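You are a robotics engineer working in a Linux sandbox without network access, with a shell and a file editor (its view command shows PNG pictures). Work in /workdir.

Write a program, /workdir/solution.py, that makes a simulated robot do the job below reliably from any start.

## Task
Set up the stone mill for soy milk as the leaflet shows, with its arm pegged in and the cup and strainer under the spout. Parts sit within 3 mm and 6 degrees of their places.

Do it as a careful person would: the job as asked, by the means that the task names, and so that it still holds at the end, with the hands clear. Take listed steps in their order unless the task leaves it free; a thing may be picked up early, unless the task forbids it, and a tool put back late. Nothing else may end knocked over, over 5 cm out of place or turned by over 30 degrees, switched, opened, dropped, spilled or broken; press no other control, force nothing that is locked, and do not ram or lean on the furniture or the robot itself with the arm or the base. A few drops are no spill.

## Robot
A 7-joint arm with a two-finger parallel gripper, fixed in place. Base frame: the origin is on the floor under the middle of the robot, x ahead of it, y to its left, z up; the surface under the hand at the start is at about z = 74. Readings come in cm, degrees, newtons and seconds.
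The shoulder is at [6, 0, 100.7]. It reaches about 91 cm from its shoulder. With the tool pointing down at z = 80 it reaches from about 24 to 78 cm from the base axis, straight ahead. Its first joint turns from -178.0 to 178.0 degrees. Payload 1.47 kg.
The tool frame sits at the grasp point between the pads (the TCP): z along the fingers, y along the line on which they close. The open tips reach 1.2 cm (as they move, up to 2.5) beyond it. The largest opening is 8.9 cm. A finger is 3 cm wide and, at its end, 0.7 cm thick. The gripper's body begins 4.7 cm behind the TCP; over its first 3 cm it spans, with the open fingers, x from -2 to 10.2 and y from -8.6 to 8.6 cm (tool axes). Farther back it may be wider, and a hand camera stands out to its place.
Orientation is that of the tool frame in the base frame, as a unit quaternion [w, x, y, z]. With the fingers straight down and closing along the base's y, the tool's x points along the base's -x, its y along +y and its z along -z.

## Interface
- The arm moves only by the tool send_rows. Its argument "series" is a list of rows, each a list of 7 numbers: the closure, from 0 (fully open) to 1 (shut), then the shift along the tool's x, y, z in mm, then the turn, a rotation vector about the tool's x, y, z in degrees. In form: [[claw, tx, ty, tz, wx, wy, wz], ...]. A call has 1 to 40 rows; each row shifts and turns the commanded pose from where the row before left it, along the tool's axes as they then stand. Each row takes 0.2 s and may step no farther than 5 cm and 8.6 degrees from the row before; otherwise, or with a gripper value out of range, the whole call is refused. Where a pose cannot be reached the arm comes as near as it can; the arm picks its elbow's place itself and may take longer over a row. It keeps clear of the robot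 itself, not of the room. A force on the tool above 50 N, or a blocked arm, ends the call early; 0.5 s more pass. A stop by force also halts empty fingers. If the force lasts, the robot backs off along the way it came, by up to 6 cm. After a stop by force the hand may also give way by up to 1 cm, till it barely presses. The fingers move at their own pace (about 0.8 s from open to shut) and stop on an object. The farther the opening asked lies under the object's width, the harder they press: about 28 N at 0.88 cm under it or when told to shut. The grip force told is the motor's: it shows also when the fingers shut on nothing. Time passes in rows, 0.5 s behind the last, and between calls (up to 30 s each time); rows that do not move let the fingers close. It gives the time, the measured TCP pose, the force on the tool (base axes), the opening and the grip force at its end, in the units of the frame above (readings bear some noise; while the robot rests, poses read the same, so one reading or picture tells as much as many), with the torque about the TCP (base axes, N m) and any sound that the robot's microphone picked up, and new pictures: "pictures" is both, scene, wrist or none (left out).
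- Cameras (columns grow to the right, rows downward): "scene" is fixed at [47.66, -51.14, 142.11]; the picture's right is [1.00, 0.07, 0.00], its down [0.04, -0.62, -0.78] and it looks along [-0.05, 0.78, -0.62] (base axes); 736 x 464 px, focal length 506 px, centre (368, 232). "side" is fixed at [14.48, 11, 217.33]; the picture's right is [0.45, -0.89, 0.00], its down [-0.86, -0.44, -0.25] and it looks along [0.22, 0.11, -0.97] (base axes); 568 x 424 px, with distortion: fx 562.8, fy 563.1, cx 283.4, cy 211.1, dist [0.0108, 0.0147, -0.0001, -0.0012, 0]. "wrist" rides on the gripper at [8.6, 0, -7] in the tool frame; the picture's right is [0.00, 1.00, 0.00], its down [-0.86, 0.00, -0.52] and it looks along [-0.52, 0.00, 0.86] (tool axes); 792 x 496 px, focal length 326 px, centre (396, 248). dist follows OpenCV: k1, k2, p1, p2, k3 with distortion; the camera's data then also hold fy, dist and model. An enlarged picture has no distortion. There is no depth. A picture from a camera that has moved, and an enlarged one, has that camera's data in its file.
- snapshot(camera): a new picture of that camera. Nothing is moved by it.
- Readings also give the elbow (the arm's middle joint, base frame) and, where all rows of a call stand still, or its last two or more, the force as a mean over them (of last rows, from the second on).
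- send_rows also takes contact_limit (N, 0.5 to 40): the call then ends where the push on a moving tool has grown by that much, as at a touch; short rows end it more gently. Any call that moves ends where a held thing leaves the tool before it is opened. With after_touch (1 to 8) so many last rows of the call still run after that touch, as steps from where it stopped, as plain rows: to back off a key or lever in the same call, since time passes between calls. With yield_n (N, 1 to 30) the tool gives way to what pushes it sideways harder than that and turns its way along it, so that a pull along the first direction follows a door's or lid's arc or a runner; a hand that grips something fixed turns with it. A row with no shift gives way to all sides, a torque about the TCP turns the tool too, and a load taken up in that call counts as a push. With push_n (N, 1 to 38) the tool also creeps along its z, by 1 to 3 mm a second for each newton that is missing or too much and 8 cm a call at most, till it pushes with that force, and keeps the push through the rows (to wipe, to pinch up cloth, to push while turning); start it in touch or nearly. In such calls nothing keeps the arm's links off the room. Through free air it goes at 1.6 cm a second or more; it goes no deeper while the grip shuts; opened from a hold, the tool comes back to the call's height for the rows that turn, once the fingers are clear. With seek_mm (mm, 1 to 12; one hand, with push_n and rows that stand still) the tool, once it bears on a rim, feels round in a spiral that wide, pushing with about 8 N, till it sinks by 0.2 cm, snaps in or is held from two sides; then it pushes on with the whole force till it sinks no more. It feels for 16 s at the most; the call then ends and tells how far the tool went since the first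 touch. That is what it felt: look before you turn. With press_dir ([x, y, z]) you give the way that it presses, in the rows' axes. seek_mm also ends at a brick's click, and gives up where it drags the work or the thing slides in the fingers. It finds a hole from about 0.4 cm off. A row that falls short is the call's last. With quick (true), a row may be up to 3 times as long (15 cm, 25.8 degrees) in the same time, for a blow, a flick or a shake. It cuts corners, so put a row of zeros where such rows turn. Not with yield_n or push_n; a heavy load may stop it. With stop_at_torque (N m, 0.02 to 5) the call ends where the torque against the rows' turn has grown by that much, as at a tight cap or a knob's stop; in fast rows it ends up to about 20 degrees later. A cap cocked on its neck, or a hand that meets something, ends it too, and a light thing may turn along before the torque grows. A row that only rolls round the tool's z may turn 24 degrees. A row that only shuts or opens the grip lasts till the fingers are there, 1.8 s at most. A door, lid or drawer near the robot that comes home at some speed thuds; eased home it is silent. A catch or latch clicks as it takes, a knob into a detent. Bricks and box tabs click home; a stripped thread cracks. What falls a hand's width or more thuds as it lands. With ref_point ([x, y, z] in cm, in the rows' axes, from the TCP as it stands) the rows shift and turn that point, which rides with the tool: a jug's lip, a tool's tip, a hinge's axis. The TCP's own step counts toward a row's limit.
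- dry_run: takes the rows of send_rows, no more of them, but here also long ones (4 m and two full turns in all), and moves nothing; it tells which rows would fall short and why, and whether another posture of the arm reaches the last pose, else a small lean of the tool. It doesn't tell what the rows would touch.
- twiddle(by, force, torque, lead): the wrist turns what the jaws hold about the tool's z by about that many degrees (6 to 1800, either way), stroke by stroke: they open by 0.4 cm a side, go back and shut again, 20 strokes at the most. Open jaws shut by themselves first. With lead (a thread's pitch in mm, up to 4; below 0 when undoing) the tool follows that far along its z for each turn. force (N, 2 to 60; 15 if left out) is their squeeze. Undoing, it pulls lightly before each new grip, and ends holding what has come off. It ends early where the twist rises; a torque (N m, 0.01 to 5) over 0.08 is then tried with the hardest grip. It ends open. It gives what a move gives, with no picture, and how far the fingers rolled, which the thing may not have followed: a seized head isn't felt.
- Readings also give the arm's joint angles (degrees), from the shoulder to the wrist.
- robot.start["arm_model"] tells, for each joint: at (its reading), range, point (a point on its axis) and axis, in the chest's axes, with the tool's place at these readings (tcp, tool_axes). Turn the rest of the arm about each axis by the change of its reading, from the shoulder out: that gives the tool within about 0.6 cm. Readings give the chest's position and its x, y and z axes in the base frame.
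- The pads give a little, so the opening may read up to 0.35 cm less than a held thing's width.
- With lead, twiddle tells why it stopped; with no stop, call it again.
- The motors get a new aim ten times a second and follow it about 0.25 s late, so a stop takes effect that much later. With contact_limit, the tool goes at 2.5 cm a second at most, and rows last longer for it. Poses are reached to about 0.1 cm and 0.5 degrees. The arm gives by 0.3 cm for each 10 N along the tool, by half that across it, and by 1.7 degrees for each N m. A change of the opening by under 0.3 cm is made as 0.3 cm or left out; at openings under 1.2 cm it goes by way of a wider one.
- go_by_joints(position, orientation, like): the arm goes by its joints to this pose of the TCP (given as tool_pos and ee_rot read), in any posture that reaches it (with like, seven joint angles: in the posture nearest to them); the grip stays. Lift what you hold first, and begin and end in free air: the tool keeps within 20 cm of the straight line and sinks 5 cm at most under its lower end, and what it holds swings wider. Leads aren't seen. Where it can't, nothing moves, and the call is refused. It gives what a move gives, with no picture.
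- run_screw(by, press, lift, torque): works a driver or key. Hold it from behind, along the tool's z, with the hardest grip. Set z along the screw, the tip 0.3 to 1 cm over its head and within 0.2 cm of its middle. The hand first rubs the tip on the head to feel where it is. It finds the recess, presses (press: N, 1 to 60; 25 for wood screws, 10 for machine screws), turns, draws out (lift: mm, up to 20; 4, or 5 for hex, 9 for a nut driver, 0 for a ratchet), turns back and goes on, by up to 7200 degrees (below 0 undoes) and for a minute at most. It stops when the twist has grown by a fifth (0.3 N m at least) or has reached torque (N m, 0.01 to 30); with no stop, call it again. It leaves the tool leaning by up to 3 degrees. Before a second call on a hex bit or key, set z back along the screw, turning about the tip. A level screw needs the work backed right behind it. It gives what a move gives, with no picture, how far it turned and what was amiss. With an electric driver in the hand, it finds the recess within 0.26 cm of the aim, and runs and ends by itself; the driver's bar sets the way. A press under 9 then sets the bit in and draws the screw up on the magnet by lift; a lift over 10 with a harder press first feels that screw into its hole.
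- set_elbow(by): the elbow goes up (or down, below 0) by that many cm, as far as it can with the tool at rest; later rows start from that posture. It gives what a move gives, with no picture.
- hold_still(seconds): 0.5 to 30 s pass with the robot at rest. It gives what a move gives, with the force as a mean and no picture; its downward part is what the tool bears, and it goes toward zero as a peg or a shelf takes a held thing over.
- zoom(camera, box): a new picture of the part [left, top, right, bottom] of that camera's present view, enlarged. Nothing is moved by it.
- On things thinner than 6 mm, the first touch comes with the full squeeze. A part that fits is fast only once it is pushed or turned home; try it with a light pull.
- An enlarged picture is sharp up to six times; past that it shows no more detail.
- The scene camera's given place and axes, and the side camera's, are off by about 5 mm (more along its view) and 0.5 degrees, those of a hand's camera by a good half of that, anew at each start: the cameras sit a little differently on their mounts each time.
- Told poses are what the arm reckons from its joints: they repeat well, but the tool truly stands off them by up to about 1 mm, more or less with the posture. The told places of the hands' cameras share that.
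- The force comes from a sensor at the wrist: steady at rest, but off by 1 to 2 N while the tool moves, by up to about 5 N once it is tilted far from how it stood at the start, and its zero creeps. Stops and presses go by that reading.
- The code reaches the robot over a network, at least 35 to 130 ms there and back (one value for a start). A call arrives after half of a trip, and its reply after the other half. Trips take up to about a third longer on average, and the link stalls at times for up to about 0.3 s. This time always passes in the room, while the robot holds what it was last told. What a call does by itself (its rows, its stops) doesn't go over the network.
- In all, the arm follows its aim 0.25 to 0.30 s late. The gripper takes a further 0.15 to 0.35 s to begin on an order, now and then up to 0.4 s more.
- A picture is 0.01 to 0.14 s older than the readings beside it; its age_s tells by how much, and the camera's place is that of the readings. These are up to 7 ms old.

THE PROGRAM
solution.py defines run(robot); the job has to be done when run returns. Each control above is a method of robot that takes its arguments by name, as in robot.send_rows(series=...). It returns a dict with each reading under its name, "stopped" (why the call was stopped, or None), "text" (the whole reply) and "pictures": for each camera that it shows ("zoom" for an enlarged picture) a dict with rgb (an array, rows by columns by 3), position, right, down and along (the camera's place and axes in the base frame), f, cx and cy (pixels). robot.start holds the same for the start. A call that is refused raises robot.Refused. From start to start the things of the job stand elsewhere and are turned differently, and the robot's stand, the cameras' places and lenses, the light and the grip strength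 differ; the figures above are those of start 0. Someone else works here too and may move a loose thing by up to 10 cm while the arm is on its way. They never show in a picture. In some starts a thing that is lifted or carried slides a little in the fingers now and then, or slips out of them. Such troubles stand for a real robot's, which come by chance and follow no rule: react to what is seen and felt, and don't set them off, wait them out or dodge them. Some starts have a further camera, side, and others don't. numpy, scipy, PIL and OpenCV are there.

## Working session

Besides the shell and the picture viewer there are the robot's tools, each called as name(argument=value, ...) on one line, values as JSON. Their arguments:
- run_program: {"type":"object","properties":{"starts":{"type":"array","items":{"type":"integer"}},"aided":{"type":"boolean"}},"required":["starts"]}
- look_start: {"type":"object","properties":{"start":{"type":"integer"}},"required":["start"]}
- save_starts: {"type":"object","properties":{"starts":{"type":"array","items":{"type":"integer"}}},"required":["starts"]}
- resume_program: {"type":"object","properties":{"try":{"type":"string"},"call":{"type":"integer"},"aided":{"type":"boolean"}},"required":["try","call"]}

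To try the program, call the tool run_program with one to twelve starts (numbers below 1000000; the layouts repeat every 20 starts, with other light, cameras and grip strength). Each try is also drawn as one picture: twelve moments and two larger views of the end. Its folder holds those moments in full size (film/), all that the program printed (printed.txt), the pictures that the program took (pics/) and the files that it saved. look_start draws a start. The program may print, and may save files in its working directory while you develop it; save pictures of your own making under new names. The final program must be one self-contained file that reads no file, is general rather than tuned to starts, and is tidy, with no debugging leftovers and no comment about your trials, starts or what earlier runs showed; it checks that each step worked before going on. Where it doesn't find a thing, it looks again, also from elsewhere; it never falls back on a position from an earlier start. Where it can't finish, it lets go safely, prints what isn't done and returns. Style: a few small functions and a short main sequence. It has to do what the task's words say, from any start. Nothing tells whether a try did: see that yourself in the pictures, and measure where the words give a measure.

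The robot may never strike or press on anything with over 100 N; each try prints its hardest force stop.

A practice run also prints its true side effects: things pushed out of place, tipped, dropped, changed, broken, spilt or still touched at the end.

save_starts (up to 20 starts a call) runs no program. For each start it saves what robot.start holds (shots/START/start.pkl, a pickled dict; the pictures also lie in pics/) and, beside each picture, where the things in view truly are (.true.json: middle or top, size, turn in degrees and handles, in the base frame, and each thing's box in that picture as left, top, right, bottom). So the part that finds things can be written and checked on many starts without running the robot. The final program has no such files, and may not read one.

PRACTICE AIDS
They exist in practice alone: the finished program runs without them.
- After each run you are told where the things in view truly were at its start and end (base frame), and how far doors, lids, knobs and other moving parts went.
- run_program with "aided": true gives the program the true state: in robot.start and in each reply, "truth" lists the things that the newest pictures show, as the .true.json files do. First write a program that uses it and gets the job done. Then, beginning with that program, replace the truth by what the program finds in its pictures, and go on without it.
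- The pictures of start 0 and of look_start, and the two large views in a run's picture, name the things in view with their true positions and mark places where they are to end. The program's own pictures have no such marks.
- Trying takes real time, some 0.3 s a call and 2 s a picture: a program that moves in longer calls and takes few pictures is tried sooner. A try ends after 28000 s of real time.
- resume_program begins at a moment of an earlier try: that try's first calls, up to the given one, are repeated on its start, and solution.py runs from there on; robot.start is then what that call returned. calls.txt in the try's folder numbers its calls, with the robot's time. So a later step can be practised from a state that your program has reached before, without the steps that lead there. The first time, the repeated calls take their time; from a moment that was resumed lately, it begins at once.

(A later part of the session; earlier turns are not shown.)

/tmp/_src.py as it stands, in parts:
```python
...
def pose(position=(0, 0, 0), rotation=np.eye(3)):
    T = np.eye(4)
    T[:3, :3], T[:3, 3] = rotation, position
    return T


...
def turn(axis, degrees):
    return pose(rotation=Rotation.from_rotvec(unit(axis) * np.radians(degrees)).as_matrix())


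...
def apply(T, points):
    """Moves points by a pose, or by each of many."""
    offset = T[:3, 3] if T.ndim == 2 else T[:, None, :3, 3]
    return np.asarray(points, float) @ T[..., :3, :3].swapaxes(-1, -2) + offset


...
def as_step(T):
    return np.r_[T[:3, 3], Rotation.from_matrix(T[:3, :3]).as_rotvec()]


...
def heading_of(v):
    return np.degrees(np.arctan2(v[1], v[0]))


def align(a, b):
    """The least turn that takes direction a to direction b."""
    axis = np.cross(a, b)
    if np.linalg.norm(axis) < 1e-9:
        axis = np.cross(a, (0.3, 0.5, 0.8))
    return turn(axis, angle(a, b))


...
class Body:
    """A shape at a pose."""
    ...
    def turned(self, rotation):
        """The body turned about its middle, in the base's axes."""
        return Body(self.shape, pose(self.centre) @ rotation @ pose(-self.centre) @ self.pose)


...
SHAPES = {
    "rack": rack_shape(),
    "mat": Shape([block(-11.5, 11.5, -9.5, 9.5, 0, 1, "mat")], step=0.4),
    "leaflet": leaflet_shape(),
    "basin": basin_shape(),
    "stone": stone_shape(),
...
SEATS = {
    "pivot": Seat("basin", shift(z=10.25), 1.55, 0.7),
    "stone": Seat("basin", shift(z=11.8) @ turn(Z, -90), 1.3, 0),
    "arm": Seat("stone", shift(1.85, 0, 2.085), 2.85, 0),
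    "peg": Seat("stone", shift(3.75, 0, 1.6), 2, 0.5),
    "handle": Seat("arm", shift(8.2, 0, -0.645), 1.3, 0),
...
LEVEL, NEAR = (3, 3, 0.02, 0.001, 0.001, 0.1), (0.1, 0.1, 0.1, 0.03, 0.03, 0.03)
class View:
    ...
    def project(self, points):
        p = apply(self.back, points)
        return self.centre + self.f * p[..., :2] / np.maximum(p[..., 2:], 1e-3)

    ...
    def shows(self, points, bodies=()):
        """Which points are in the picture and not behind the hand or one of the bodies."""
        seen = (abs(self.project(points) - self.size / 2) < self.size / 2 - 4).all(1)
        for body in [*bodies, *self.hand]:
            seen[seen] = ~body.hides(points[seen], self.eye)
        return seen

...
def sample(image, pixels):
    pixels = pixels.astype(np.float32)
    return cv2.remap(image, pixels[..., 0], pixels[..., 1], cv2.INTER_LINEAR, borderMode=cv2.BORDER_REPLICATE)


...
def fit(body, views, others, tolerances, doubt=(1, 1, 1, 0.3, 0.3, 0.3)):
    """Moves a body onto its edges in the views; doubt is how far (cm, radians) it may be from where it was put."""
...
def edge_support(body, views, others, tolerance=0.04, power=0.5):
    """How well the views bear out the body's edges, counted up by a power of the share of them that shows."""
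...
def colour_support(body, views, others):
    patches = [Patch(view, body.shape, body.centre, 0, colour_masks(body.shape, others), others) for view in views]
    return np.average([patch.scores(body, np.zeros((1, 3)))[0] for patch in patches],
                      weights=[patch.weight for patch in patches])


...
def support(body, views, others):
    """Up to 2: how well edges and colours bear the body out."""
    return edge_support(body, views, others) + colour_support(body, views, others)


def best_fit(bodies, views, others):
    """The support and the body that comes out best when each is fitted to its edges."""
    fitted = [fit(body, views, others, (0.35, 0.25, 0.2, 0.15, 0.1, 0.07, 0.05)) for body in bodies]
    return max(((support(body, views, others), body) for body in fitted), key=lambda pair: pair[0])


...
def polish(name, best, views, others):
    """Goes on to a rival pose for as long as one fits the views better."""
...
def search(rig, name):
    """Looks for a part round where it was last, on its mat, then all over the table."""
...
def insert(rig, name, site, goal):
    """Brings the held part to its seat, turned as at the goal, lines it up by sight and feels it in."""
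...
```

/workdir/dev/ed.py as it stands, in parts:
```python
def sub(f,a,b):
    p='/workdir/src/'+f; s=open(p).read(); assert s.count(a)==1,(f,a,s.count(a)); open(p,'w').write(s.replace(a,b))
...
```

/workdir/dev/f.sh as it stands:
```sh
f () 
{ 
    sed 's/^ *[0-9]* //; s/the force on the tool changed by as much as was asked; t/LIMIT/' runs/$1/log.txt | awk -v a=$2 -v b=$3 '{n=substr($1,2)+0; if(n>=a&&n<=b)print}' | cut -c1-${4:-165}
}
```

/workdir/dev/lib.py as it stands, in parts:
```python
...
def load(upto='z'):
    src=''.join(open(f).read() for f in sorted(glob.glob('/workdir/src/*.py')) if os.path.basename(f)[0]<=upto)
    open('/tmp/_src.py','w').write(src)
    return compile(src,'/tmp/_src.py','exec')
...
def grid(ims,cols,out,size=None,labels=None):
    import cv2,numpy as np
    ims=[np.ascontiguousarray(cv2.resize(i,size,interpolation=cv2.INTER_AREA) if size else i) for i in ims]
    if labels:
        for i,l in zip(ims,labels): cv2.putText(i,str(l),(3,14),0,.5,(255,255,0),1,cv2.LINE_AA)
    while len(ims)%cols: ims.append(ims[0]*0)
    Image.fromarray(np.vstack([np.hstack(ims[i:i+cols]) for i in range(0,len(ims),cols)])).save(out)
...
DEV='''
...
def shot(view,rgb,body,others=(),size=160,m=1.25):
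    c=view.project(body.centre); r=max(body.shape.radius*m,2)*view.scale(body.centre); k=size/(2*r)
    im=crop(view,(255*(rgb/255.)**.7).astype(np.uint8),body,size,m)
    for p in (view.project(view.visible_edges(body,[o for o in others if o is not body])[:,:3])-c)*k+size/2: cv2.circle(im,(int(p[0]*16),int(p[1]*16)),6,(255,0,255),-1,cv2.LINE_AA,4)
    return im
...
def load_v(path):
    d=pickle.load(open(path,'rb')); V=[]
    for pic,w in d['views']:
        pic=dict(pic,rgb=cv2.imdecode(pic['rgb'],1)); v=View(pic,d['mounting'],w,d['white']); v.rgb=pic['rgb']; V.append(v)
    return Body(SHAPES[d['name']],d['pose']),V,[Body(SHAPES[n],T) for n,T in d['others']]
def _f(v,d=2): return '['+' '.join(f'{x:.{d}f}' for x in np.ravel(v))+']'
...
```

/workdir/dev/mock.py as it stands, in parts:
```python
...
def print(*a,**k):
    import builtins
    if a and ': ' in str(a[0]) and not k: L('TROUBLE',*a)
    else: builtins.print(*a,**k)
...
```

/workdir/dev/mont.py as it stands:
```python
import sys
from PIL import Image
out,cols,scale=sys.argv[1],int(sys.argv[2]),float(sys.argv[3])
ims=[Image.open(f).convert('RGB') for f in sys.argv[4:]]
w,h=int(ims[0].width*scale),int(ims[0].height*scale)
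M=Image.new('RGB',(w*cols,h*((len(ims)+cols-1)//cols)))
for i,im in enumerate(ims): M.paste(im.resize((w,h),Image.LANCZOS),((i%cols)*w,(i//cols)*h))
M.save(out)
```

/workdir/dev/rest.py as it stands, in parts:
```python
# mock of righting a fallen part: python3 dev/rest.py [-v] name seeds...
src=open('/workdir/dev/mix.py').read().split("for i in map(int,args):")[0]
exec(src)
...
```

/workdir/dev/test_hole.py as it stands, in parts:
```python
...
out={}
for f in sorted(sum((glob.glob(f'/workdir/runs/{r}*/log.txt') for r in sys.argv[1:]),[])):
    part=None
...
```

```bash
cd /workdir && sleep 200; cat /tmp/r1.txt; . dev/f.sh; f 023_start655 100 200 170 | grep -v "glide\|swing off\|grip " | head -70; ls runs/023_start655 | grep stone
```

```text
spout 0.22 [0.00 0.00 -1.00] tilt 0
    1 ok 4s 0 []
    2 ok 3s 0 []
spout 0.17 [0.02 -0.00 1.00] tilt 179
    1 ok 95s 7 ['drag True', 'drag True', 'drag True', 'drag True', 'drag True']
    2 ok 10s 1 ['PARKED spout']
spout 0.07 [0.00 1.00 -0.00] tilt 90
    1 FAILED 315s 19 ['drag True', 'drag True', 'drag True', 'drag True', 'drag True']
    2 ok 25s 1 ['PARKED spout']
c101 seen pivot True col 0.55 edge 0.85 [46.79 5.75 85.48] tilt 0.6 yaw -44.5 | truth[46.9 5.7 85.6] 0 0.0
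c101 seen basin True col 0.62 edge 0.63 [50.98 6.93 79.85] tilt 0.1 yaw 15.7 | truth[51.1 6.9 79.9] 0 15.0
c101 seat moved [-0.6 -0.2 -0.2]mm[-0.0 0.0 -0.0]
c101 seated pivot True [0.12 0.58]  [-0.01 -0.01 -0.12]
c101 ===== stone
c109 seen stone True col 0.85 edge 0.69 [49.20 33.05 77.45] tilt 0.2 yaw 153.0 | truth[49.3 33.0 77.5] 0 153.0
c109 plan stone 2 1.75 g 1.34 w 5.2 gap 0.8 tilt 0 beta 0 at [-0.47 0.47 6.03]
c109 take_hold stone
c113  seen stone True col 0.88 edge 0.75 [49.21 33.05 77.50] tilt 0.1 yaw 153.0 | truth[49.3 33.0 77.5] 0 153.0
c117 insert stone
c125  seen stone True col 0.26 edge 0.73 [46.69 5.83 90.83] tilt 0.4 yaw -74.6 | truth[46.8 5.8 90.9] 1 -75.0
c125  held moved [-0.8 -0.2 4.1] [0.3 0.1 0.1] w 5.0
c127  seen basin True col 0.38 edge 0.69 [50.99 6.96 79.89] tilt 0.1 yaw 15.7 | truth[51.1 6.9 79.9] 0 15.0
c127  seat moved [-0.2 0.2 0.4]mm[-0.0 0.0 0.0]
c130  seen stone True col 0.31 edge 0.73 [46.80 5.77 90.51] tilt 0.4 yaw -74.1 | truth[46.9 5.7 90.5] 1 -74.0
c130  held moved [-0.0 -0.0 0.0] [0.0 -0.1 0.0] w 5.0
c133  ! send_rows contact_limit | wrist_force: [0.1, -0.3, -6.1] | stopped in row 18: LIMIT |
c145 seen stone True col 0.79 edge 0.61 [46.93 5.79 88.26] tilt 0.2 yaw 82.8 | truth[47.0 5.7 88.3] 0 -74.0
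c145 seen basin True col 0.72 edge 0.62 [51.04 6.98 79.84] tilt 0.0 yaw 15.6 | truth[51.1 6.9 79.9] 0 15.0
c145 seat moved [-0.1 0.5 -0.4]mm[0.0 0.0 -0.1]
c145 seated stone False [0.12 157.18]  [0.04 0.07 -0.08]
c145 plan stone 2 1.88 g 1.34 w 5.2 gap 0.8 tilt 0 beta 0 at [0.34 -0.58 6.03]
c145 take_hold stone
c150  seen stone True col 0.68 edge 0.65 [46.90 5.79 88.30] tilt 0.1 yaw 82.8 | truth[47.0 5.7 88.3] 0 -74.0
c154 insert stone
c161  seen stone True col 0.84 edge 0.69 [46.76 5.80 91.21] tilt 0.6 yaw -74.7 | truth[46.8 5.7 91.2] 0 128.0
c161  held moved [0.1 -0.1 -0.2] [0.1 0.4 0.1] w 5.16
c163  seen basin True col 0.83 edge 0.66 [51.05 6.96 79.89] tilt 0.0 yaw 15.6 | truth[51.1 6.9 79.9] 0 15.0
c163  seat moved [0.2 -0.0 0.5]mm[-0.0 -0.0 -0.0]
c166  seen stone True col 0.86 edge 0.68 [46.87 5.80 90.45] tilt 0.2 yaw -74.7 | truth[46.9 5.7 90.5] 0 129.0
c166  held moved [0.1 0.0 -0.0] [0.0 0.1 0.1] w 5.16
c169  ! send_rows contact_limit | wrist_force: [0.0, 0.3, -6.0] | stopped in row 18: LIMIT |
c182 seen stone True col 0.86 edge 0.76 [46.96 5.84 88.30] tilt 0.1 yaw 128.6 | truth[47.0 5.8 88.3] 0 128.0
c182 seen basin True col 0.73 edge 0.70 [51.05 6.97 79.87] tilt 0.0 yaw 15.6 | truth[51.1 6.9 79.9] 0 15.0
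c182 seat moved [0.0 0.1 -0.2]mm[0.0 -0.0 0.0]
c182 seated stone False [0.13 156.98]  [-0.02 0.11 -0.07]
c182 plan stone 2 1.95 g 1.34 w 5.2 gap 0.8 tilt 0 beta 0 at [-0.67 0.00 6.03]
c182 take_hold stone
c189  seen stone True col 0.89 edge 0.75 [46.94 5.85 88.32] tilt 0.1 yaw 128.7 | truth[47.0 5.8 88.3] 0 128.0
c193 insert stone
c200  seen stone True col 0.31 edge 0.74 [46.78 5.74 91.26] tilt 0.1 yaw -74.5 | truth[46.9 5.7 91.3] 0 -75.0
c200  held moved [-0.9 0.0 -0.7] [-0.2 0.1 0.0] w 5.21
o104_stone.jpg
o109_stone.jpg
o113_stone.jpg
o125_stone.jpg
o130_stone.jpg
o142_stone.jpg
o145_stone.jpg
o150_stone.jpg
o161_stone.jpg
o166_stone.jpg
o176_stone.jpg
o182_stone.jpg
o189_stone.jpg
o200_stone.jpg
o205_stone.jpg
o215_stone.jpg
o219_stone.jpg
o253_stone.jpg
o270_stone.jpg
o274_stone.jpg
o304_stone.jpg
o319_stone.jpg
o323_stone.jpg
o400_stone.jpg
o412_stone.jpg
o418_stone.jpg
state_stone.pkl
v109_stone.pkl
v113_stone.pkl
v125_stone.pkl
v130_stone.pkl
v145_stone.pkl
v150_stone.pkl
v161_stone.pkl
v166_stone.pkl
v182_stone.pkl
v189_stone.pkl
v200_stone.pkl
v205_stone.pkl
v219_stone.pkl
v253_stone.pkl
v274_stone.pkl
v304_stone.pkl
v323_stone.pkl
v400_stone.pkl
v418_stone.pkl
```

```bash
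cd /workdir && python3 dev/mont.py /tmp/m.png 2 0.9 runs/023_start655/o142_stone.jpg runs/023_start655/o145_stone.jpg runs/023_start655/o150_stone.jpg runs/023_start655/o182_stone.jpg
```

```text
(no output)
```

View /tmp/m.png

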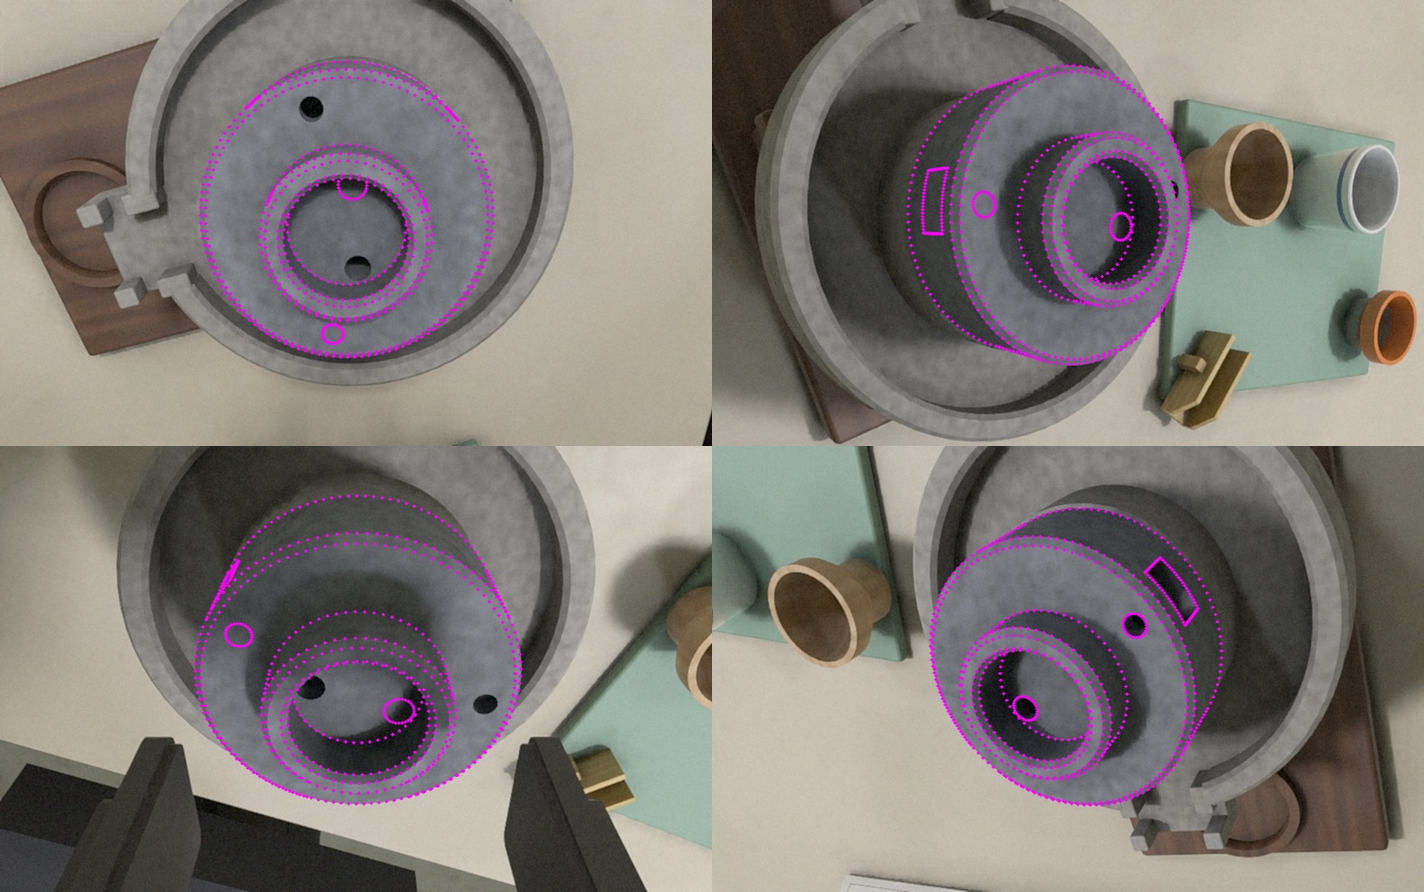

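```bash
cd /workdir && cat > /tmp/t.py <<'E'
import sys; sys.path.insert(0,'/workdir/dev')
from lib import *
exec(load('z')); exec(DEV)
stone,V,O=load_v('runs/023_start655/v145_stone.pkl')
spins=np.array([stone.pose @ turn(Z, degrees) for degrees in range(360)])
tot=0
for view in V:
    for spots in apply(spins, [(3.75, 0, 3.6), (-1.4, 0, 3.6)]).swapaxes(0, 1):
        green = sample(view.logs, view.project(spots)[None])[0, :, 1]
        s=view.shows(spots, [stone, *O]); d=(np.median(green) - green) * s; tot=tot+d
        print(' '.join(f'{x*10:3.0f}' if k else '  .' for x,k in zip(d[3::10],s[3::10])))
print(' '.join(f'{x*10:3.0f}' for x in gaussian_filter1d(tot,4,mode='wrap')[3::10]))
print([ [k for k,v in SHAPES.items() if v is o.shape][0] for o in O])
E
python3 /tmp/t.py; cat /tmp/r1.txt
```

```text
  1   0   1   0   0  -0   1   0   0   0  -0  -0   0  -0  -1  -0   0  -0  -1  -0  20  -1  -1  -1  -1  -0   0   0  -0   0  -1   0   1   0   1   1
 11  11  10   9   5   3   1  -0  -0  -1  -1  -1  -0  -1  -1  -1  -0  -1  -1   4   4   7   1  -0  -0  -0  -0  -0  -1  -0   1   3   6   8   9  10
 -0  -0   0  -0   1   0   1   1   0   1   0  -0   0   0  -0  -0   .   .   .   .   .   .  -0   0  -1   0   0   1  -0   0  -1   0   1  -0   1  -0
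  9   9   8   9   5   3   1   0   0  -0  -1  -1   .   .   .   .   .   .   .   .   .   .   .   .   .   .   1   0  -0   0   0   3   5  10   8   8
 21  20  20  17  11   7   3   2   1  -1  -2  -2  -1  -1  -2  -1  -1  -2   0   5  19   9   3  -1  -1  -0   0   0  -1  -1  -0   6  14  17  18  19
['basin', 'rack', 'mat', 'leaflet', 'cup', 'hopper', 'strainer', 'spout', 'arm', 'handle', 'peg', 'pivot']
spout 0.22 [0.00 0.00 -1.00] tilt 0
    1 ok 4s 0 []
    2 ok 3s 0 []
spout 0.17 [0.02 -0.00 1.00] tilt 179
    1 ok 95s 7 ['drag True', 'drag True', 'drag True', 'drag True', 'drag True']
    2 ok 10s 1 ['PARKED spout']
spout 0.07 [0.00 1.00 -0.00] tilt 90
    1 FAILED 315s 19 ['drag True', 'drag True', 'drag True', 'drag True', 'drag True']
    2 ok 25s 1 ['PARKED spout']
```

```bash
cd /workdir && cat > /tmp/t.py <<'E'
import sys,re; sys.path.insert(0,'/workdir/dev')
from lib import *
exec(load('z')); exec(DEV)
def curves(stone,V,O):
    spins=np.array([stone.pose @ turn(Z, degrees) for degrees in range(360)]); old=new=0
    for view in V:
        for spots,w in zip(apply(spins, [(3.75, 0, 3.6), (-1.4, 0, 3.6)]).swapaxes(0, 1),(11,30)):
            green = sample(view.logs, view.project(spots)[None])[0, :, 1]
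            s=view.shows(spots, [stone, *O]); old=old+(np.median(green) - green) * s
            new=new+np.maximum(np.minimum(np.roll(green,w),np.roll(green,-w))-green,0)*s
    return [gaussian_filter1d(c,4,mode='wrap') for c in(old,new)]
res=[]
for f in sorted(glob.glob('runs/0[12]*/v*_stone.pkl')):
    n=int(re.search(r'v(\d+)_',f)[1]); log=open(os.path.dirname(f)+'/log.txt').read()
    m=re.findall(rf'c{n} +seen stone.*truth\[.*\] (\S+) (\S+)',log)
    if not m or float(m[-1][0])>8: continue
    try: stone,V,O=load_v(f)
    except Exception as e: continue
    if len(V)<2: continue
    k=int(round(float(m[-1][1])-heading_of(stone.pose[:3,0])))
    r=[]
    for c in curves(stone,V,O):
        c=np.roll(c,-k); r.append((max(c[:8].max(),c[-8:].max()),c[25:-25].max()))
    res.append((f,r))
print(len(res))
for j in 0,1:
    print('old new'.split()[j])
    for f,r in sorted(res,key=lambda e:e[1][j][0]/max(e[1][j][1],1e-3))[:10]: print('  ',f,_f(r[j]))
E
python3 /tmp/t.py
```

```text
432
old
   runs/019_start205/v345_stone.pkl [-0.27 0.48]
   runs/020_start49/v405_stone.pkl [-0.28 1.78]
   runs/021_start230/v358_stone.pkl [-0.16 1.62]
   runs/018_start102/v478_stone.pkl [-0.05 0.78]
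   runs/020_start202/v731_stone.pkl [-0.05 0.96]
   runs/018_start105/v1432_stone.pkl [-0.14 2.85]
   runs/018_start113/v1307_stone.pkl [-0.00 2.41]
   runs/020_start33/v303_stone.pkl [-0.00 2.28]
   runs/018_start116/v497_stone.pkl [0.00 0.00]
   runs/019_start215/v337_stone.pkl [0.00 1.99]
new
   runs/018_start116/v497_stone.pkl [0.00 0.00]
   runs/019_start215/v337_stone.pkl [0.00 0.21]
   runs/018_start116/v480_stone.pkl [0.01 0.56]
   runs/013_start1/v578_stone.pkl [0.05 0.93]
   runs/018_start105/v1432_stone.pkl [0.04 0.72]
   runs/020_start318/v310_stone.pkl [0.06 0.76]
   runs/020_start305/v425_stone.pkl [0.02 0.33]
   runs/016_start118/v366_stone.pkl [0.03 0.37]
   runs/020_start40/v318_stone.pkl [0.09 0.84]
   runs/020_start202/v731_stone.pkl [0.02 0.19]
```

```bash
cd /workdir && sed -i "s/    if len(V)<2: continue/    if len(V)<2 or any(o.shape is SHAPES['arm'] and np.linalg.norm(o.centre-stone.centre)<8 and stone.centre[2]>85 for o in O): continue/" /tmp/t.py && python3 /tmp/t.py
```

```text
188
old
   runs/018_start116/v497_stone.pkl [0.00 0.00]
   runs/015_start33/v205_stone.pkl [0.28 1.41]
   runs/018_start105/v551_stone.pkl [1.51 1.93]
   runs/018_start105/v480_stone.pkl [1.42 1.82]
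   runs/018_start105/v662_stone.pkl [1.68 2.15]
   runs/018_start105/v862_stone.pkl [2.13 2.71]
   runs/018_start105/v880_stone.pkl [1.68 2.07]
   runs/023_start655/v145_stone.pkl [1.92 2.11]
   runs/020_start202/v471_stone.pkl [2.84 3.05]
   runs/020_start33/v118_stone.pkl [2.35 2.21]
new
   runs/018_start116/v497_stone.pkl [0.00 0.00]
   runs/018_start105/v589_stone.pkl [1.03 0.73]
   runs/018_start111/v1055_stone.pkl [0.55 0.32]
   runs/018_start105/v551_stone.pkl [0.69 0.38]
   runs/018_start105/v517_stone.pkl [0.88 0.45]
   runs/015_start33/v205_stone.pkl [0.44 0.22]
   runs/013_start2/v310_stone.pkl [2.25 0.91]
   runs/013_start2/v388_stone.pkl [2.15 0.85]
   runs/016_start49/v122_stone.pkl [2.39 0.90]
   runs/018_start111/v869_stone.pkl [1.38 0.47]
```

```bash
cd /workdir && python3 - <<'E'
import sys; sys.path.insert(0,'dev')
from ed import *
sub('d_search.py','''        for spots in apply(spins, [(3.75, 0, 3.6), (-1.4, 0, 3.6)]).swapaxes(0, 1):
            green = sample(view.logs, view.project(spots)[None])[0, :, 1]
            darkness += (np.median(green) - green) * view.shows(spots, [stone, *others])''',
'''        for hole, degrees in ((3.75, 0, 3.6), 11), ((-1.4, 0, 3.6), 30):
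            spots = apply(spins, [hole])[:, 0]
            green = sample(view.logs, view.project(spots)[None])[0, :, 1]
            beside = np.minimum(np.roll(green, degrees), np.roll(green, -degrees))
            darkness += np.maximum(beside - green, 0) * view.shows(spots, [stone, *others])''')
E
. dev/f.sh; f 023_start565 135 260 170 | grep -v "swing off" | head -120
```

```text
c139 seen arm True col 0.82 edge 0.70 [46.61 28.99 76.20] tilt 6.3 yaw -133.5 | truth[46.6 29.2 76.1] 7 -134.0
c139 plan arm 2 2.44 g 1.74 w 2.6 gap 0.8 tilt 6 beta 180 at [7.70 0.00 -1.82]
c139 take_hold arm
c140  grip 4.2 -> 4.16 0.0 F [0.0 -0.8 0.5]
c143  seen arm True col 0.89 edge 0.79 [46.65 29.07 76.15] tilt 173.7 yaw -133.6 | truth[46.6 29.2 76.1] 7 -134.0
c144  glide True miss [0.1 -0.7 0.4] [-0.3 -0.0 -0.1] F [0.2 -0.3 0.2]
c145  glide True miss [-0.5 0.1 -0.9] [-0.2 0.0 0.4] F [0.1 -0.5 0.5]
c146  glide True miss [0.5 -0.0 0.7] [0.4 -0.2 0.0] F [0.0 -0.5 0.1]
c147  grip 0 -> 2.6 28.1 F [0.4 -0.4 0.3]
c147 insert arm
c148  glide True miss [-0.4 -0.1 0.2] [0.0 -0.0 -0.2] F [0.2 -0.7 -0.1]
c157  seen arm True col 0.85 edge 0.82 [48.33 -18.53 87.94] tilt 169.8 yaw -86.4 | truth[48.4 -18.4 87.8] 9 -86.0
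c157  held moved [-0.0 -0.5 0.7] [-0.1 0.1 -0.2] w 2.6
c159  seen stone True col 0.69 edge 0.84 [47.75 -7.50 88.27] tilt 0.3 yaw -86.6 | truth[47.8 -7.4 88.3] 0 -87.0
c159  seat moved [-1.0 -0.5 0.0]mm[0.0 0.0 -0.0]
c160  glide True miss [0.6 0.5 -0.4] [0.3 0.4 0.1] F [0.1 -0.2 0.2]
c162  seen arm True col 0.83 edge 0.86 [48.39 -17.69 87.57] tilt 170.0 yaw -86.4 | truth[48.5 -17.6 87.5] 9 -86.0
c162  held moved [-0.1 -0.0 0.3] [0.2 -0.3 -0.1] w 2.6
c162  slide_in
c163   glide True miss [-0.3 0.1 0.7] [-0.1 -0.2 0.2] F [0.0 -0.3 -0.1]
c164   ! send_rows contact_limit | wrist_force: [0.2, -0.5, 0.1] | stopped in row 14: LIMIT |
c165   glide False miss [-0.0 -2.0 0.4] [0.3 0.1 -0.2] F [0.2 -0.6 0.1]
c166   ! send_rows contact_limit | wrist_force: [0.3, -0.5, 0.1] | stopped in row 9: LIMITh |
c167   glide False miss [-0.1 -0.4 2.5] [0.3 0.1 -0.2] F [0.3 -0.4 0.0]
c168   glide True miss [-0.2 0.1 0.7] [-0.2 -0.0 0.2] F [0.4 -0.7 0.8]
c169   glide True miss [0.1 1.0 -0.0] [-0.1 -0.0 0.2] F [0.3 -0.4 -0.2]
c170   glide True miss [-0.2 -0.2 0.6] [-0.0 -0.2 0.2] F [0.2 -0.4 0.0]
c171   glide True miss [0.4 -0.3 0.0] [0.1 0.1 -0.3] F [-0.1 -2.9 2.4]
c171  square_up
c172   glide True miss [-0.1 -0.4 0.2] [0.0 0.0 -0.1] F [0.4 -3.2 2.4]
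c173  grip 4.2 -> 4.24 0.0 F [0.1 -0.6 0.3]
c181 find arm 0.94 [48.2 -14.4 86.4]
c181 seen arm True col 0.87 edge 0.43 [48.20 -14.44 86.37] tilt 23.5 yaw -87.0 | truth[48.2 -14.0 87.7] 1 -88.0
c181 seen stone True col 0.79 edge 0.58 [47.83 -7.42 88.35] tilt 0.3 yaw -86.9 | truth[47.8 -7.4 88.3] 0 -87.0
c181 seat moved [-0.8 0.7 0.9]mm[0.0 0.0 -0.4]
c181 seated arm False [1.52 23.50] swivel 0.24 [0.38 0.04 -1.47]
c181 plan arm 2 2.26 g 1.35 w 2.6 gap 0.8 tilt 7 beta 30 at [8.34 0.00 1.00]
c181 take_hold arm
c182  grip 4.2 -> 4.24 0.1 F [-0.1 0.3 -0.2]
c187  seen arm True col 0.82 edge 0.40 [48.15 -14.45 86.38] tilt 23.5 yaw -87.1 | truth[48.2 -14.0 87.7] 1 -88.0
c188  glide True miss [0.3 -0.2 -0.3] [-0.2 0.0 0.2] F [0.0 0.1 0.3]
c189  glide True miss [0.2 0.1 0.7] [0.1 0.2 -0.3] F [0.0 -0.4 0.0]
c190  glide True miss [-1.0 0.5 -0.0] [-0.1 -0.1 -0.1] F [-0.1 -0.3 0.3]
c191  grip 0 -> 2.6 27.3 F [1.4 -0.7 0.2]
c191 insert arm
c192  TRUTH MOVED stone [47.8, -7.4, 88.3] 0 -> [47.7, -7.2, 88.9] 7
c192  glide True miss [-0.2 0.8 -0.3] [-0.3 -0.0 0.2] F [0.0 1.1 -3.8]
c193  TRUTH MOVED stone [47.7, -7.2, 88.9] 7 -> [47.6, -6.1, 90.3] 30
c194  TRUTH MOVED pivot [47.9, -7.4, 85.6] 0 -> [47.8, -7.4, 85.6] 5
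c194  TRUTH MOVED stone [47.6, -6.1, 90.3] 30 -> [47.7, -7.3, 88.3] 0
c198  seen arm True col 0.82 edge 0.85 [48.30 -17.91 87.12] tilt 11.4 yaw -87.1 | truth[48.4 -17.8 87.1] 12 -87.0
c198  held moved [-3.5 -0.4 11.3] [0.6 -21.4 0.4] w 2.6
c200  seen stone True col 0.91 edge 0.61 [47.69 -7.42 88.36] tilt 0.2 yaw -87.3 | truth[47.7 -7.3 88.3] 0 -85.0
c200  seat moved [-0.1 -0.7 0.0]mm[0.0 0.0 2.0]
c201  glide True miss [0.5 0.2 -0.1] [-0.2 0.3 -0.3] F [-0.4 0.0 0.2]
c203  seen arm True col 0.84 edge 0.88 [48.56 -17.63 87.77] tilt 9.6 yaw -85.7 | truth[48.6 -17.5 87.7] 9 -86.0
c203  held moved [0.4 -0.0 -0.5] [-0.0 -0.3 0.0] w 2.6
c203  slide_in
c204   glide True miss [-0.7 0.2 0.1] [-0.0 -0.2 0.2] F [-0.4 -0.1 0.0]
c205   ! send_rows contact_limit | wrist_force: [-0.4, -0.8, -0.2] | stopped in row 14: LIMIT |
c206   glide False miss [-0.5 -2.4 0.4] [-0.0 -0.2 0.2] F [-0.4 -0.7 -0.4]
c207   ! send_rows contact_limit | wrist_force: [-0.4, -0.4, 0.0] | stopped in row 11: LIMIT |
c208   glide False miss [-0.0 0.2 2.4] [0.2 0.2 0.1] F [-0.3 -0.2 0.0]
c209   glide True miss [0.4 0.4 0.2] [0.2 0.1 -0.1] F [-0.6 -0.3 0.1]
c210   glide True miss [0.1 -0.0 0.5] [-0.2 -0.1 0.0] F [-0.5 -0.2 0.0]
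c211   glide True miss [0.1 -0.9 0.8] [-0.2 -0.1 0.0] F [-0.2 -0.1 0.0]
c212   glide True miss [-0.1 -1.2 0.5] [0.0 -0.2 -0.1] F [0.6 -3.0 2.2]
c212  square_up
c213   glide True miss [0.1 -0.1 -0.2] [0.1 0.1 -0.1] F [1.7 -2.4 1.8]
c214  grip 4.2 -> 4.2 0.1 F [-0.3 -0.4 0.1]
c216 glide True miss [0.7 -0.5 0.1] [0.0 -0.0 0.1] F [0.0 0.0 -0.1]
c223 seen arm True col 0.86 edge 0.68 [48.19 -14.03 88.04] tilt 4.0 yaw -86.5 | truth[48.2 -14.0 87.7] 1 -87.0
c223 seen stone True col 0.88 edge 0.63 [47.74 -7.43 88.38] tilt 0.2 yaw -85.1 | truth[47.8 -7.3 88.3] 0 -85.0
c223 seat moved [0.2 0.3 0.3]mm[-0.0 0.0 -0.4]
c223 seated arm True [0.18 4.01] swivel 0.45 [-0.03 -0.07 0.16]
c223 ===== peg
c232 seen peg True col 0.93 edge 0.69 [35.23 30.79 74.52] tilt 89.9 yaw -24.8 | truth[35.2 30.9 74.6] 90 -25.0
c232 plan peg 2 30.00
c232 plan peg 1 6.56 g 5.76 w 4.5 gap 0.45 tilt 0 beta 90 at [-1.46 2.06 2.25]
c232 park peg
c232  plan peg 2 7.07 g 5.76 w 4.5 gap 0.45 tilt 0 beta 90 at [-1.46 2.06 2.25]
c232  plan peg 2 4.59 g 1.50 w 1.2 gap 0.8 tilt 0 beta 90 at [1.92 -0.00 4.04]
c232  plan peg 2 6.81 g 5.88 w 4.5 gap 0.45 tilt 0 beta 90 at [-1.46 2.06 2.25]
c232  plan peg 2 3.51 g 1.18 w 1.2 gap 0.8 tilt 0 beta 90 at [1.92 -0.00 4.04]
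c232  plan peg 2 6.94 g 5.76 w 4.5 gap 0.45 tilt 0 beta 90 at [-1.46 2.06 2.25]
c232  plan peg 2 4.64 g 1.50 w 1.2 gap 0.8 tilt 0 beta 90 at [1.92 -0.00 4.04]
c232  plan peg 2 6.87 g 5.88 w 4.5 gap 0.45 tilt 0 beta 90 at [-1.46 2.06 2.25]
c232  plan peg 2 3.46 g 1.31 w 1.2 gap 0.8 tilt 0 beta 90 at [1.92 -0.00 4.36]
c232  plan peg 2 7.30 g 5.76 w 4.5 gap 0.45 tilt 0 beta 90 at [-1.46 2.06 2.25]
c232  plan peg 2 4.73 g 1.50 w 1.2 gap 0.8 tilt 0 beta 90 at [1.92 -0.00 4.04]
c232  plan peg 2 7.17 g 5.88 w 4.5 gap 0.45 tilt 0 beta 90 at [-1.46 2.06 2.25]
c232  plan peg 2 3.72 g 1.31 w 1.2 gap 0.8 tilt 0 beta 90 at [1.92 -0.00 4.36]
c232  take_hold peg
c233   grip 5.4 -> 5.4 0.1 F [0.1 -0.1 -0.1]
c237   seen peg True col 0.93 edge 0.84 [35.27 30.79 74.52] tilt 89.9 yaw -24.7 | truth[35.2 30.9 74.6] 90 -25.0
c238   glide True miss [-0.0 -0.8 0.4] [0.1 0.3 -0.1] F [0.0 0.1 0.1]
c239   glide True miss [-0.2 1.0 -0.2] [-0.2 -0.1 -0.1] F [0.2 0.1 -0.1]
c240   glide True miss [-0.3 -0.6 0.1] [0.2 -0.2 -0.1] F [-0.1 -0.3 0.0]
c241   grip 0 -> 4.48 27.7 F [0.0 0.1 0.2]
c241  set_down
c242   glide True miss [-0.4 -0.1 0.1] [0.0 0.0 0.0] F [0.3 0.0 0.0]
c250   seen peg True col 0.93 edge 0.85 [57.15 12.08 76.81] tilt 89.3 yaw -7.0 | truth[57.2 12.2 76.9] 89 -4.0
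c250   held moved [0.1 -0.2 -0.4] [-0.6 -0.0 0.2] w 4.48
c251   glide True miss [-0.7 0.4 0.1] [-0.0 0.0 -0.3] F [0.0 0.0 -0.3]
c252   ! send_rows contact_limit | wrist_force: [-0.1, -0.1, 0.4] | stopped in row 21: LIMIT |
c253   glide False miss [-0.2 -0.1 2.3] [-0.0 0.0 0.2] F [0.0 -0.1 0.1]
c254   grip 5.4 -> 5.4 0.0 F [-0.2 0.1 -0.1]
```

```bash
cd /workdir && ls runs/023_start565/ | grep "_arm" | tr '\n' ' '; python3 dev/mont.py /tmp/m.png 2 0.9 runs/023_start565/o17[0-9]_arm.jpg runs/023_start565/o181_arm.jpg runs/023_start565/o2[12][0-9]_arm.jpg
```

```text
o134_arm.jpg o139_arm.jpg o143_arm.jpg o157_arm.jpg o162_arm.jpg o177_arm.jpg o181_arm.jpg o187_arm.jpg o198_arm.jpg o203_arm.jpg o219_arm.jpg o223_arm.jpg o333_arm.jpg o348_arm.jpg o352_arm.jpg o485_arm.jpg o488_arm.jpg o492_arm.jpg o695_arm.jpg o700_arm.jpg o705_arm.jpg o708_arm.jpg o713_arm.jpg o716_arm.jpg o720_arm.jpg o723_arm.jpg o727_arm.jpg o732_arm.jpg state_arm.pkl v139_arm.pkl v143_arm.pkl v157_arm.pkl v162_arm.pkl v181_arm.pkl v187_arm.pkl v198_arm.pkl v203_arm.pkl v223_arm.pkl v333_arm.pkl v352_arm.pkl v492_arm.pkl v705_arm.pkl v713_arm.pkl v720_arm.pkl v732_arm.pkl 
```

View /tmp/m.png

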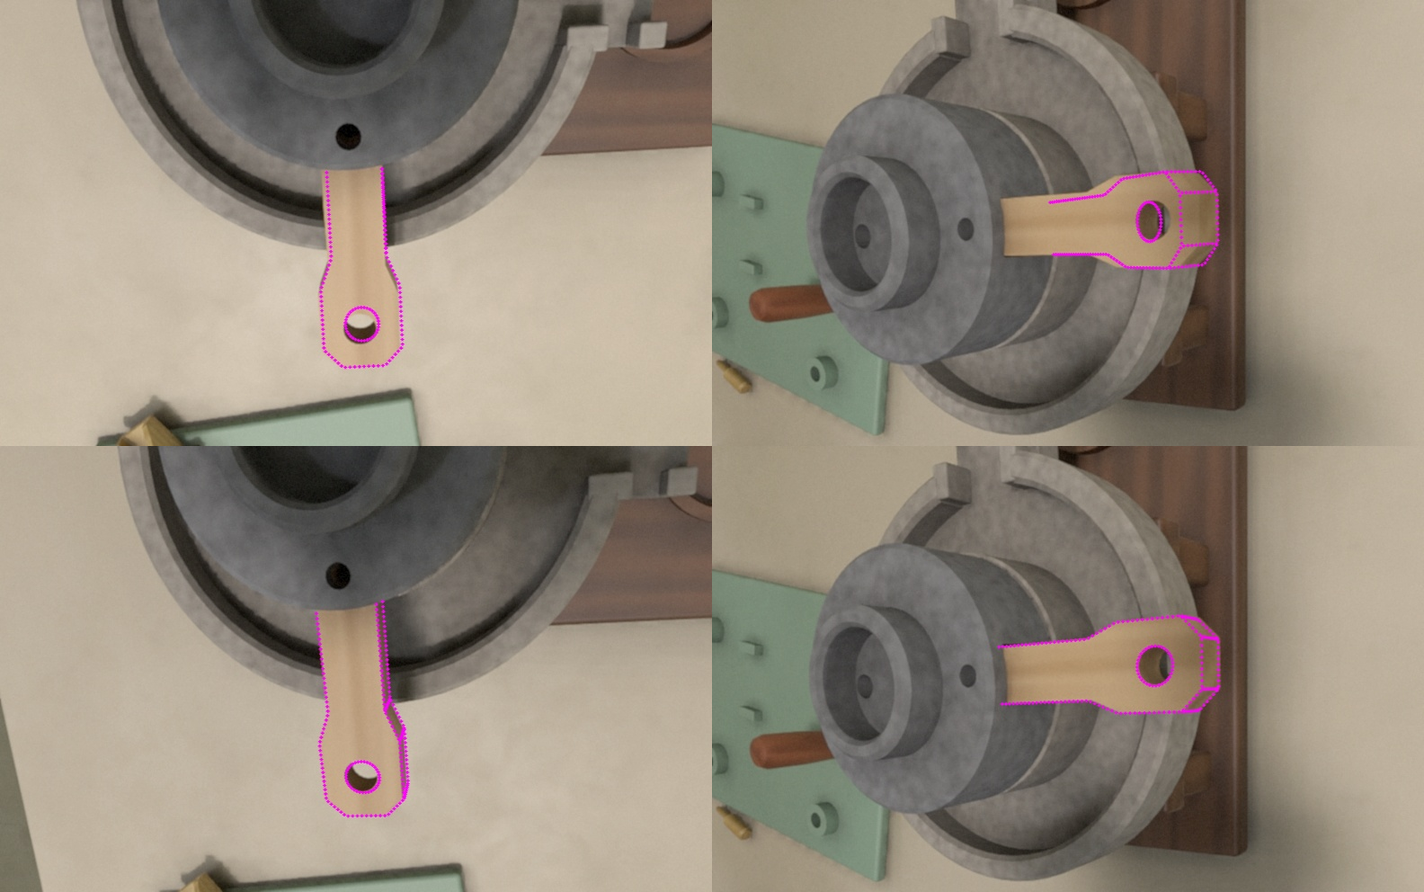

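```bash
cd /workdir && cat > /tmp/t.py <<'E'
import sys,re; sys.path.insert(0,'/workdir/dev')
from lib import *
exec(load('z')); exec(DEV)
b,V,O=load_v('runs/023_start565/v181_arm.pkl')
stone=[o for o in O if o.shape is SHAPES['stone']][0]
seat=Body(b.shape,stone.turned(align(stone.pose[:3,2],Z)).pose@SEATS['arm'].pose)
def rep(t,x): print(t,f'sup {support(x,V,O):.2f} e {edge_support(x,V,O):.2f} e0 {edge_support(x,V,O,power=0):.2f} col {colour_support(x,V,O):.2f}',_f(apply(seat.back,x.centre)-b.shape.centre),_f(np.degrees(as_step(seat.back@x.pose)[3:]),1))
rep('seat',seat); rep('got',b)
x=seat
for t in (0.35, 0.25, 0.2, 0.15, 0.1, 0.07, 0.05):
    x=fit(x,V,O,(t,)); rep(t,x)
rep('best_fit',best_fit([seat],V,O)[1])
rep('near',fit(seat,V,O,(0.3,0.2,0.1,0.07,0.05),NEAR))
rep('near2',fit(seat,V,O,(0.1,0.07,0.05),NEAR))
rep('polish',polish('arm',best_fit([seat],V,O),V,O)[1])
grid([shot(v,v.rgb,x,O,500,1.1) for x in(seat,best_fit([seat],V,O)[1]) for v in V],2,'/tmp/m.png')
E
python3 /tmp/t.py;  . dev/f.sh; f 023_start565 260 760 170 | grep  "seated\|TROUB\|MOVED\|=====\|seen peg\|seen strainer\|seen arm"
```

```text
seat sup 0.78 e 0.28 e0 0.37 col 0.50 [0.00 -0.00 0.00] [0.0 0.0 0.0]
got sup 0.94 e 0.32 e0 0.43 col 0.62 [0.30 0.08 -1.38] [1.4 -23.5 0.2]
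0.35 sup 0.91 e 0.40 e0 0.52 col 0.51 [-0.09 0.06 0.03] [-0.4 1.0 -0.1]
0.25 sup 0.91 e 0.40 e0 0.53 col 0.51 [-0.09 0.06 0.07] [-0.4 1.7 -0.1]
0.2 sup 0.92 e 0.41 e0 0.53 col 0.51 [-0.09 0.06 0.09] [-0.6 1.9 -0.0]
0.15 sup 0.92 e 0.41 e0 0.54 col 0.51 [-0.09 0.06 0.08] [-0.7 1.9 0.1]
0.1 sup 0.94 e 0.41 e0 0.55 col 0.52 [-0.09 0.05 0.06] [-1.0 1.5 0.4]
0.07 sup 0.93 e 0.41 e0 0.53 col 0.52 [-0.09 0.03 0.02] [-1.2 1.1 0.7]
0.05 sup 0.94 e 0.42 e0 0.56 col 0.52 [-0.09 0.06 0.00] [0.5 0.8 0.4]
best_fit sup 0.94 e 0.42 e0 0.56 col 0.52 [-0.09 0.06 -0.01] [0.6 0.7 0.5]
near sup 0.94 e 0.41 e0 0.54 col 0.53 [-0.07 0.04 -0.02] [0.0 0.2 0.6]
near2 sup 0.94 e 0.41 e0 0.54 col 0.53 [-0.07 0.04 -0.02] [0.0 0.2 0.6]
polish sup 0.94 e 0.42 e0 0.56 col 0.52 [-0.09 0.06 -0.01] [0.6 0.7 0.5]
c263 seen peg True col 0.93 edge 0.85 [57.21 12.04 74.55] tilt 90.3 yaw -6.5 | truth[57.2 12.2 74.6] 90 -7.0
c267  seen peg True col 0.93 edge 0.78 [57.22 12.03 74.54] tilt 90.3 yaw -96.4 | truth[57.2 12.2 74.6] 90 -7.0
c283  seen peg True col 0.92 edge 0.83 [48.06 -11.18 93.14] tilt 0.3 yaw -85.1 | truth[48.1 -11.0 93.1] 1 -100.0
c288  seen peg True col 0.93 edge 0.87 [48.07 -11.18 92.41] tilt 0.9 yaw -85.6 | truth[48.1 -11.0 92.3] 1 -101.0
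c306 seen peg True col 0.72 edge 0.58 [47.97 -10.98 89.57] tilt 7.0 yaw 0.0 | truth[48.0 -11.1 89.5] 0 -100.0
c306 seated peg True [0.22 6.96]  [-0.19 -0.11 -0.04]
c306 ===== handle
c333  seen arm True col 0.85 edge 0.54 [48.09 -14.14 88.02] tilt 4.0 yaw -87.3 | truth[48.2 -14.0 87.7] 1 -87.0
c352 seen arm True col 0.83 edge 0.48 [48.07 -14.17 88.01] tilt 4.0 yaw -86.8 | truth[48.2 -14.0 87.7] 2 -87.0
c352 seated handle True [0.20 2.59] swivel -0.39 [-0.11 0.05 -0.16]
c352 ===== hopper
c402 seated hopper True [0.07 0.20]  [0.06 -0.02 -0.04]
c402 ===== cup
c444 seated cup True [0.08 0.45]  [-0.03 0.08 0.01]
c444 ===== strainer
c453 seen strainer True col 0.76 edge 0.74 [33.53 -44.45 76.35] tilt 22.1 yaw -0.4 | truth[33.5 -44.4 76.3] 22 113.0
c457  seen strainer True col 0.80 edge 0.89 [33.59 -44.44 76.30] tilt 22.2 yaw 143.1 | truth[33.5 -44.4 76.3] 22 113.0
c467  TROUBLE it has slipped out
c481   seen strainer True col 0.57 edge 0.79 [68.38 -15.24 76.49] tilt 66.5 yaw -84.3 | truth[68.4 -15.1 76.5] 67 95.0
c492   seen arm True col 0.88 edge 0.54 [48.15 -14.13 87.95] tilt 4.4 yaw -86.4 | truth[48.2 -14.0 87.7] 2 -87.0
c492   seated arm True [0.11 4.44] swivel 0.28 [-0.03 -0.00 0.11]
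c492   seen peg True col 0.92 edge 0.72 [47.95 -10.93 89.59] tilt 6.1 yaw -0.7 | truth[48.0 -11.1 89.5] 0 -100.0
c492   seated peg False [0.34 6.05]  [-0.33 0.04 -0.01]
c492   seated handle True [0.15 3.60] swivel 0.28 [-0.15 0.00 0.00]
c492   seated hopper True [0.05 0.24]  [-0.01 -0.01 0.05]
c492   seated cup True [0.23 0.50]  [-0.06 0.03 0.22]
c501 seen peg True col 0.93 edge 0.67 [47.97 -11.26 89.55] tilt 0.5 yaw -0.6 | truth[48.0 -11.1 89.5] 0 -100.0
c501 seated peg True [0.08 0.53]  [0.02 -0.07 -0.03]
c510 seen strainer True col 0.66 edge 0.71 [68.34 -15.29 76.40] tilt 66.3 yaw -84.4 | truth[68.4 -15.1 76.5] 67 95.0
c520   seen strainer True col 0.69 edge 0.84 [68.38 -15.22 76.42] tilt 66.3 yaw -27.0 | truth[68.4 -15.1 76.5] 67 95.0
c536   seen strainer True col 0.76 edge 0.83 [48.20 14.95 79.00] tilt 3.8 yaw -25.2 | truth[48.3 15.1 79.0] 4 79.0
c555 seen strainer True col 0.79 edge 0.77 [48.14 15.06 76.68] tilt 0.1 yaw -25.7 | truth[48.2 15.2 76.7] 0 79.0
c559  seen strainer True col 0.81 edge 0.85 [48.24 15.02 76.67] tilt 0.2 yaw -100.7 | truth[48.2 15.2 76.7] 0 79.0
c572  seen strainer True col 0.65 edge 0.88 [61.43 -6.99 84.25] tilt 0.4 yaw -11.7 | truth[61.4 -6.8 84.2] 1 168.0
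c577  seen strainer True col 0.65 edge 0.87 [61.66 -6.89 83.49] tilt 0.3 yaw -12.2 | truth[61.6 -6.7 83.5] 1 167.0
c590 seen strainer True col 0.76 edge 0.65 [61.62 -6.99 80.23] tilt 0.1 yaw -11.8 | truth[61.6 -6.8 80.3] 0 168.0
c590 seated strainer False [0.33 0.08]  [-0.18 -0.13 -0.24]
c595  seen strainer True col 0.79 edge 0.88 [61.60 -6.95 80.26] tilt 0.1 yaw -146.8 | truth[61.6 -6.8 80.3] 0 168.0
c607  seen strainer True col 0.67 edge 0.82 [61.85 -7.05 84.18] tilt 0.4 yaw 3.0 | truth[61.8 -6.9 84.2] 0 -42.0
c612  seen strainer True col 0.69 edge 0.83 [61.74 -6.93 83.54] tilt 0.3 yaw 3.5 | truth[61.7 -6.8 83.5] 0 -42.0
c625 seen strainer True col 0.66 edge 0.70 [61.58 -6.78 80.29] tilt 0.4 yaw 3.4 | truth[61.6 -6.7 80.3] 0 -41.0
c625 seated strainer True [0.25 0.41]  [-0.12 0.09 -0.19]
c625 ===== spout
c692 seated spout True [0.06 0.38]  [-0.04 0.03 -0.03]
c705  seen arm True col 0.86 edge 0.48 [48.15 -14.10 87.82] tilt 5.4 yaw -86.7 | truth[48.2 -14.0 87.7] 2 -87.0
c705  seated arm False [0.08 5.37] swivel 0.12 [-0.04 -0.07 -0.00]
c705  seen peg True col 0.89 edge 0.56 [47.95 -11.26 89.60] tilt 0.5 yaw -1.0 | truth[48.0 -11.1 89.5] 0 -100.0
c705  seated peg True [0.07 0.52]  [0.02 -0.07 0.02]
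c705  seated hopper True [0.08 0.16]  [0.04 -0.07 0.01]
c705  seen strainer True col 0.69 edge 0.63 [61.56 -6.76 80.37] tilt 0.7 yaw 3.4 | truth[61.6 -6.7 80.3] 0 -41.0
c705  seated strainer True [0.21 0.71]  [-0.15 0.10 -0.12]
c705  seated spout True [0.11 0.54]  [-0.06 0.10 -0.01]
c713 seen arm True col 0.89 edge 0.75 [48.15 -14.11 87.58] tilt 1.1 yaw -87.0 | truth[48.2 -14.0 87.7] 2 -87.0
c713 seated arm True [0.24 1.45] swivel 0.00 [0.03 -0.05 -0.24]
c720 seen arm True col 0.90 edge 0.56 [48.12 -13.99 87.60] tilt 1.1 yaw -86.4 | truth[48.2 -14.0 87.7] 2 -87.0
c720 seated handle True [0.15 0.56] swivel 0.08 [0.07 0.02 0.13]
c732  seen arm True col 0.86 edge 0.60 [48.12 -14.07 87.64] tilt 0.9 yaw -86.7 | truth[48.2 -14.0 87.7] 2 -87.0
c732  seated arm True [0.18 0.88] swivel -0.10 [-0.02 0.01 -0.18]
c732  seen peg True col 0.90 edge 0.59 [47.93 -11.22 89.63] tilt 0.9 yaw -2.0 | truth[48.0 -11.1 89.5] 0 -100.0
c732  seated peg True [0.06 0.86]  [0.03 -0.03 0.05]
c732  seated handle True [0.15 0.79] swivel -0.10 [0.10 -0.00 0.10]
c732  seated hopper True [0.12 0.32]  [0.07 -0.09 0.02]
c732  seen strainer True col 0.72 edge 0.64 [61.53 -6.76 80.43] tilt 0.7 yaw 3.4 | truth[61.6 -6.7 80.3] 0 -41.0
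c732  seated strainer True [0.21 0.68]  [-0.18 0.09 -0.06]
c732  seated spout True [0.14 0.66]  [-0.09 0.11 0.03]
```

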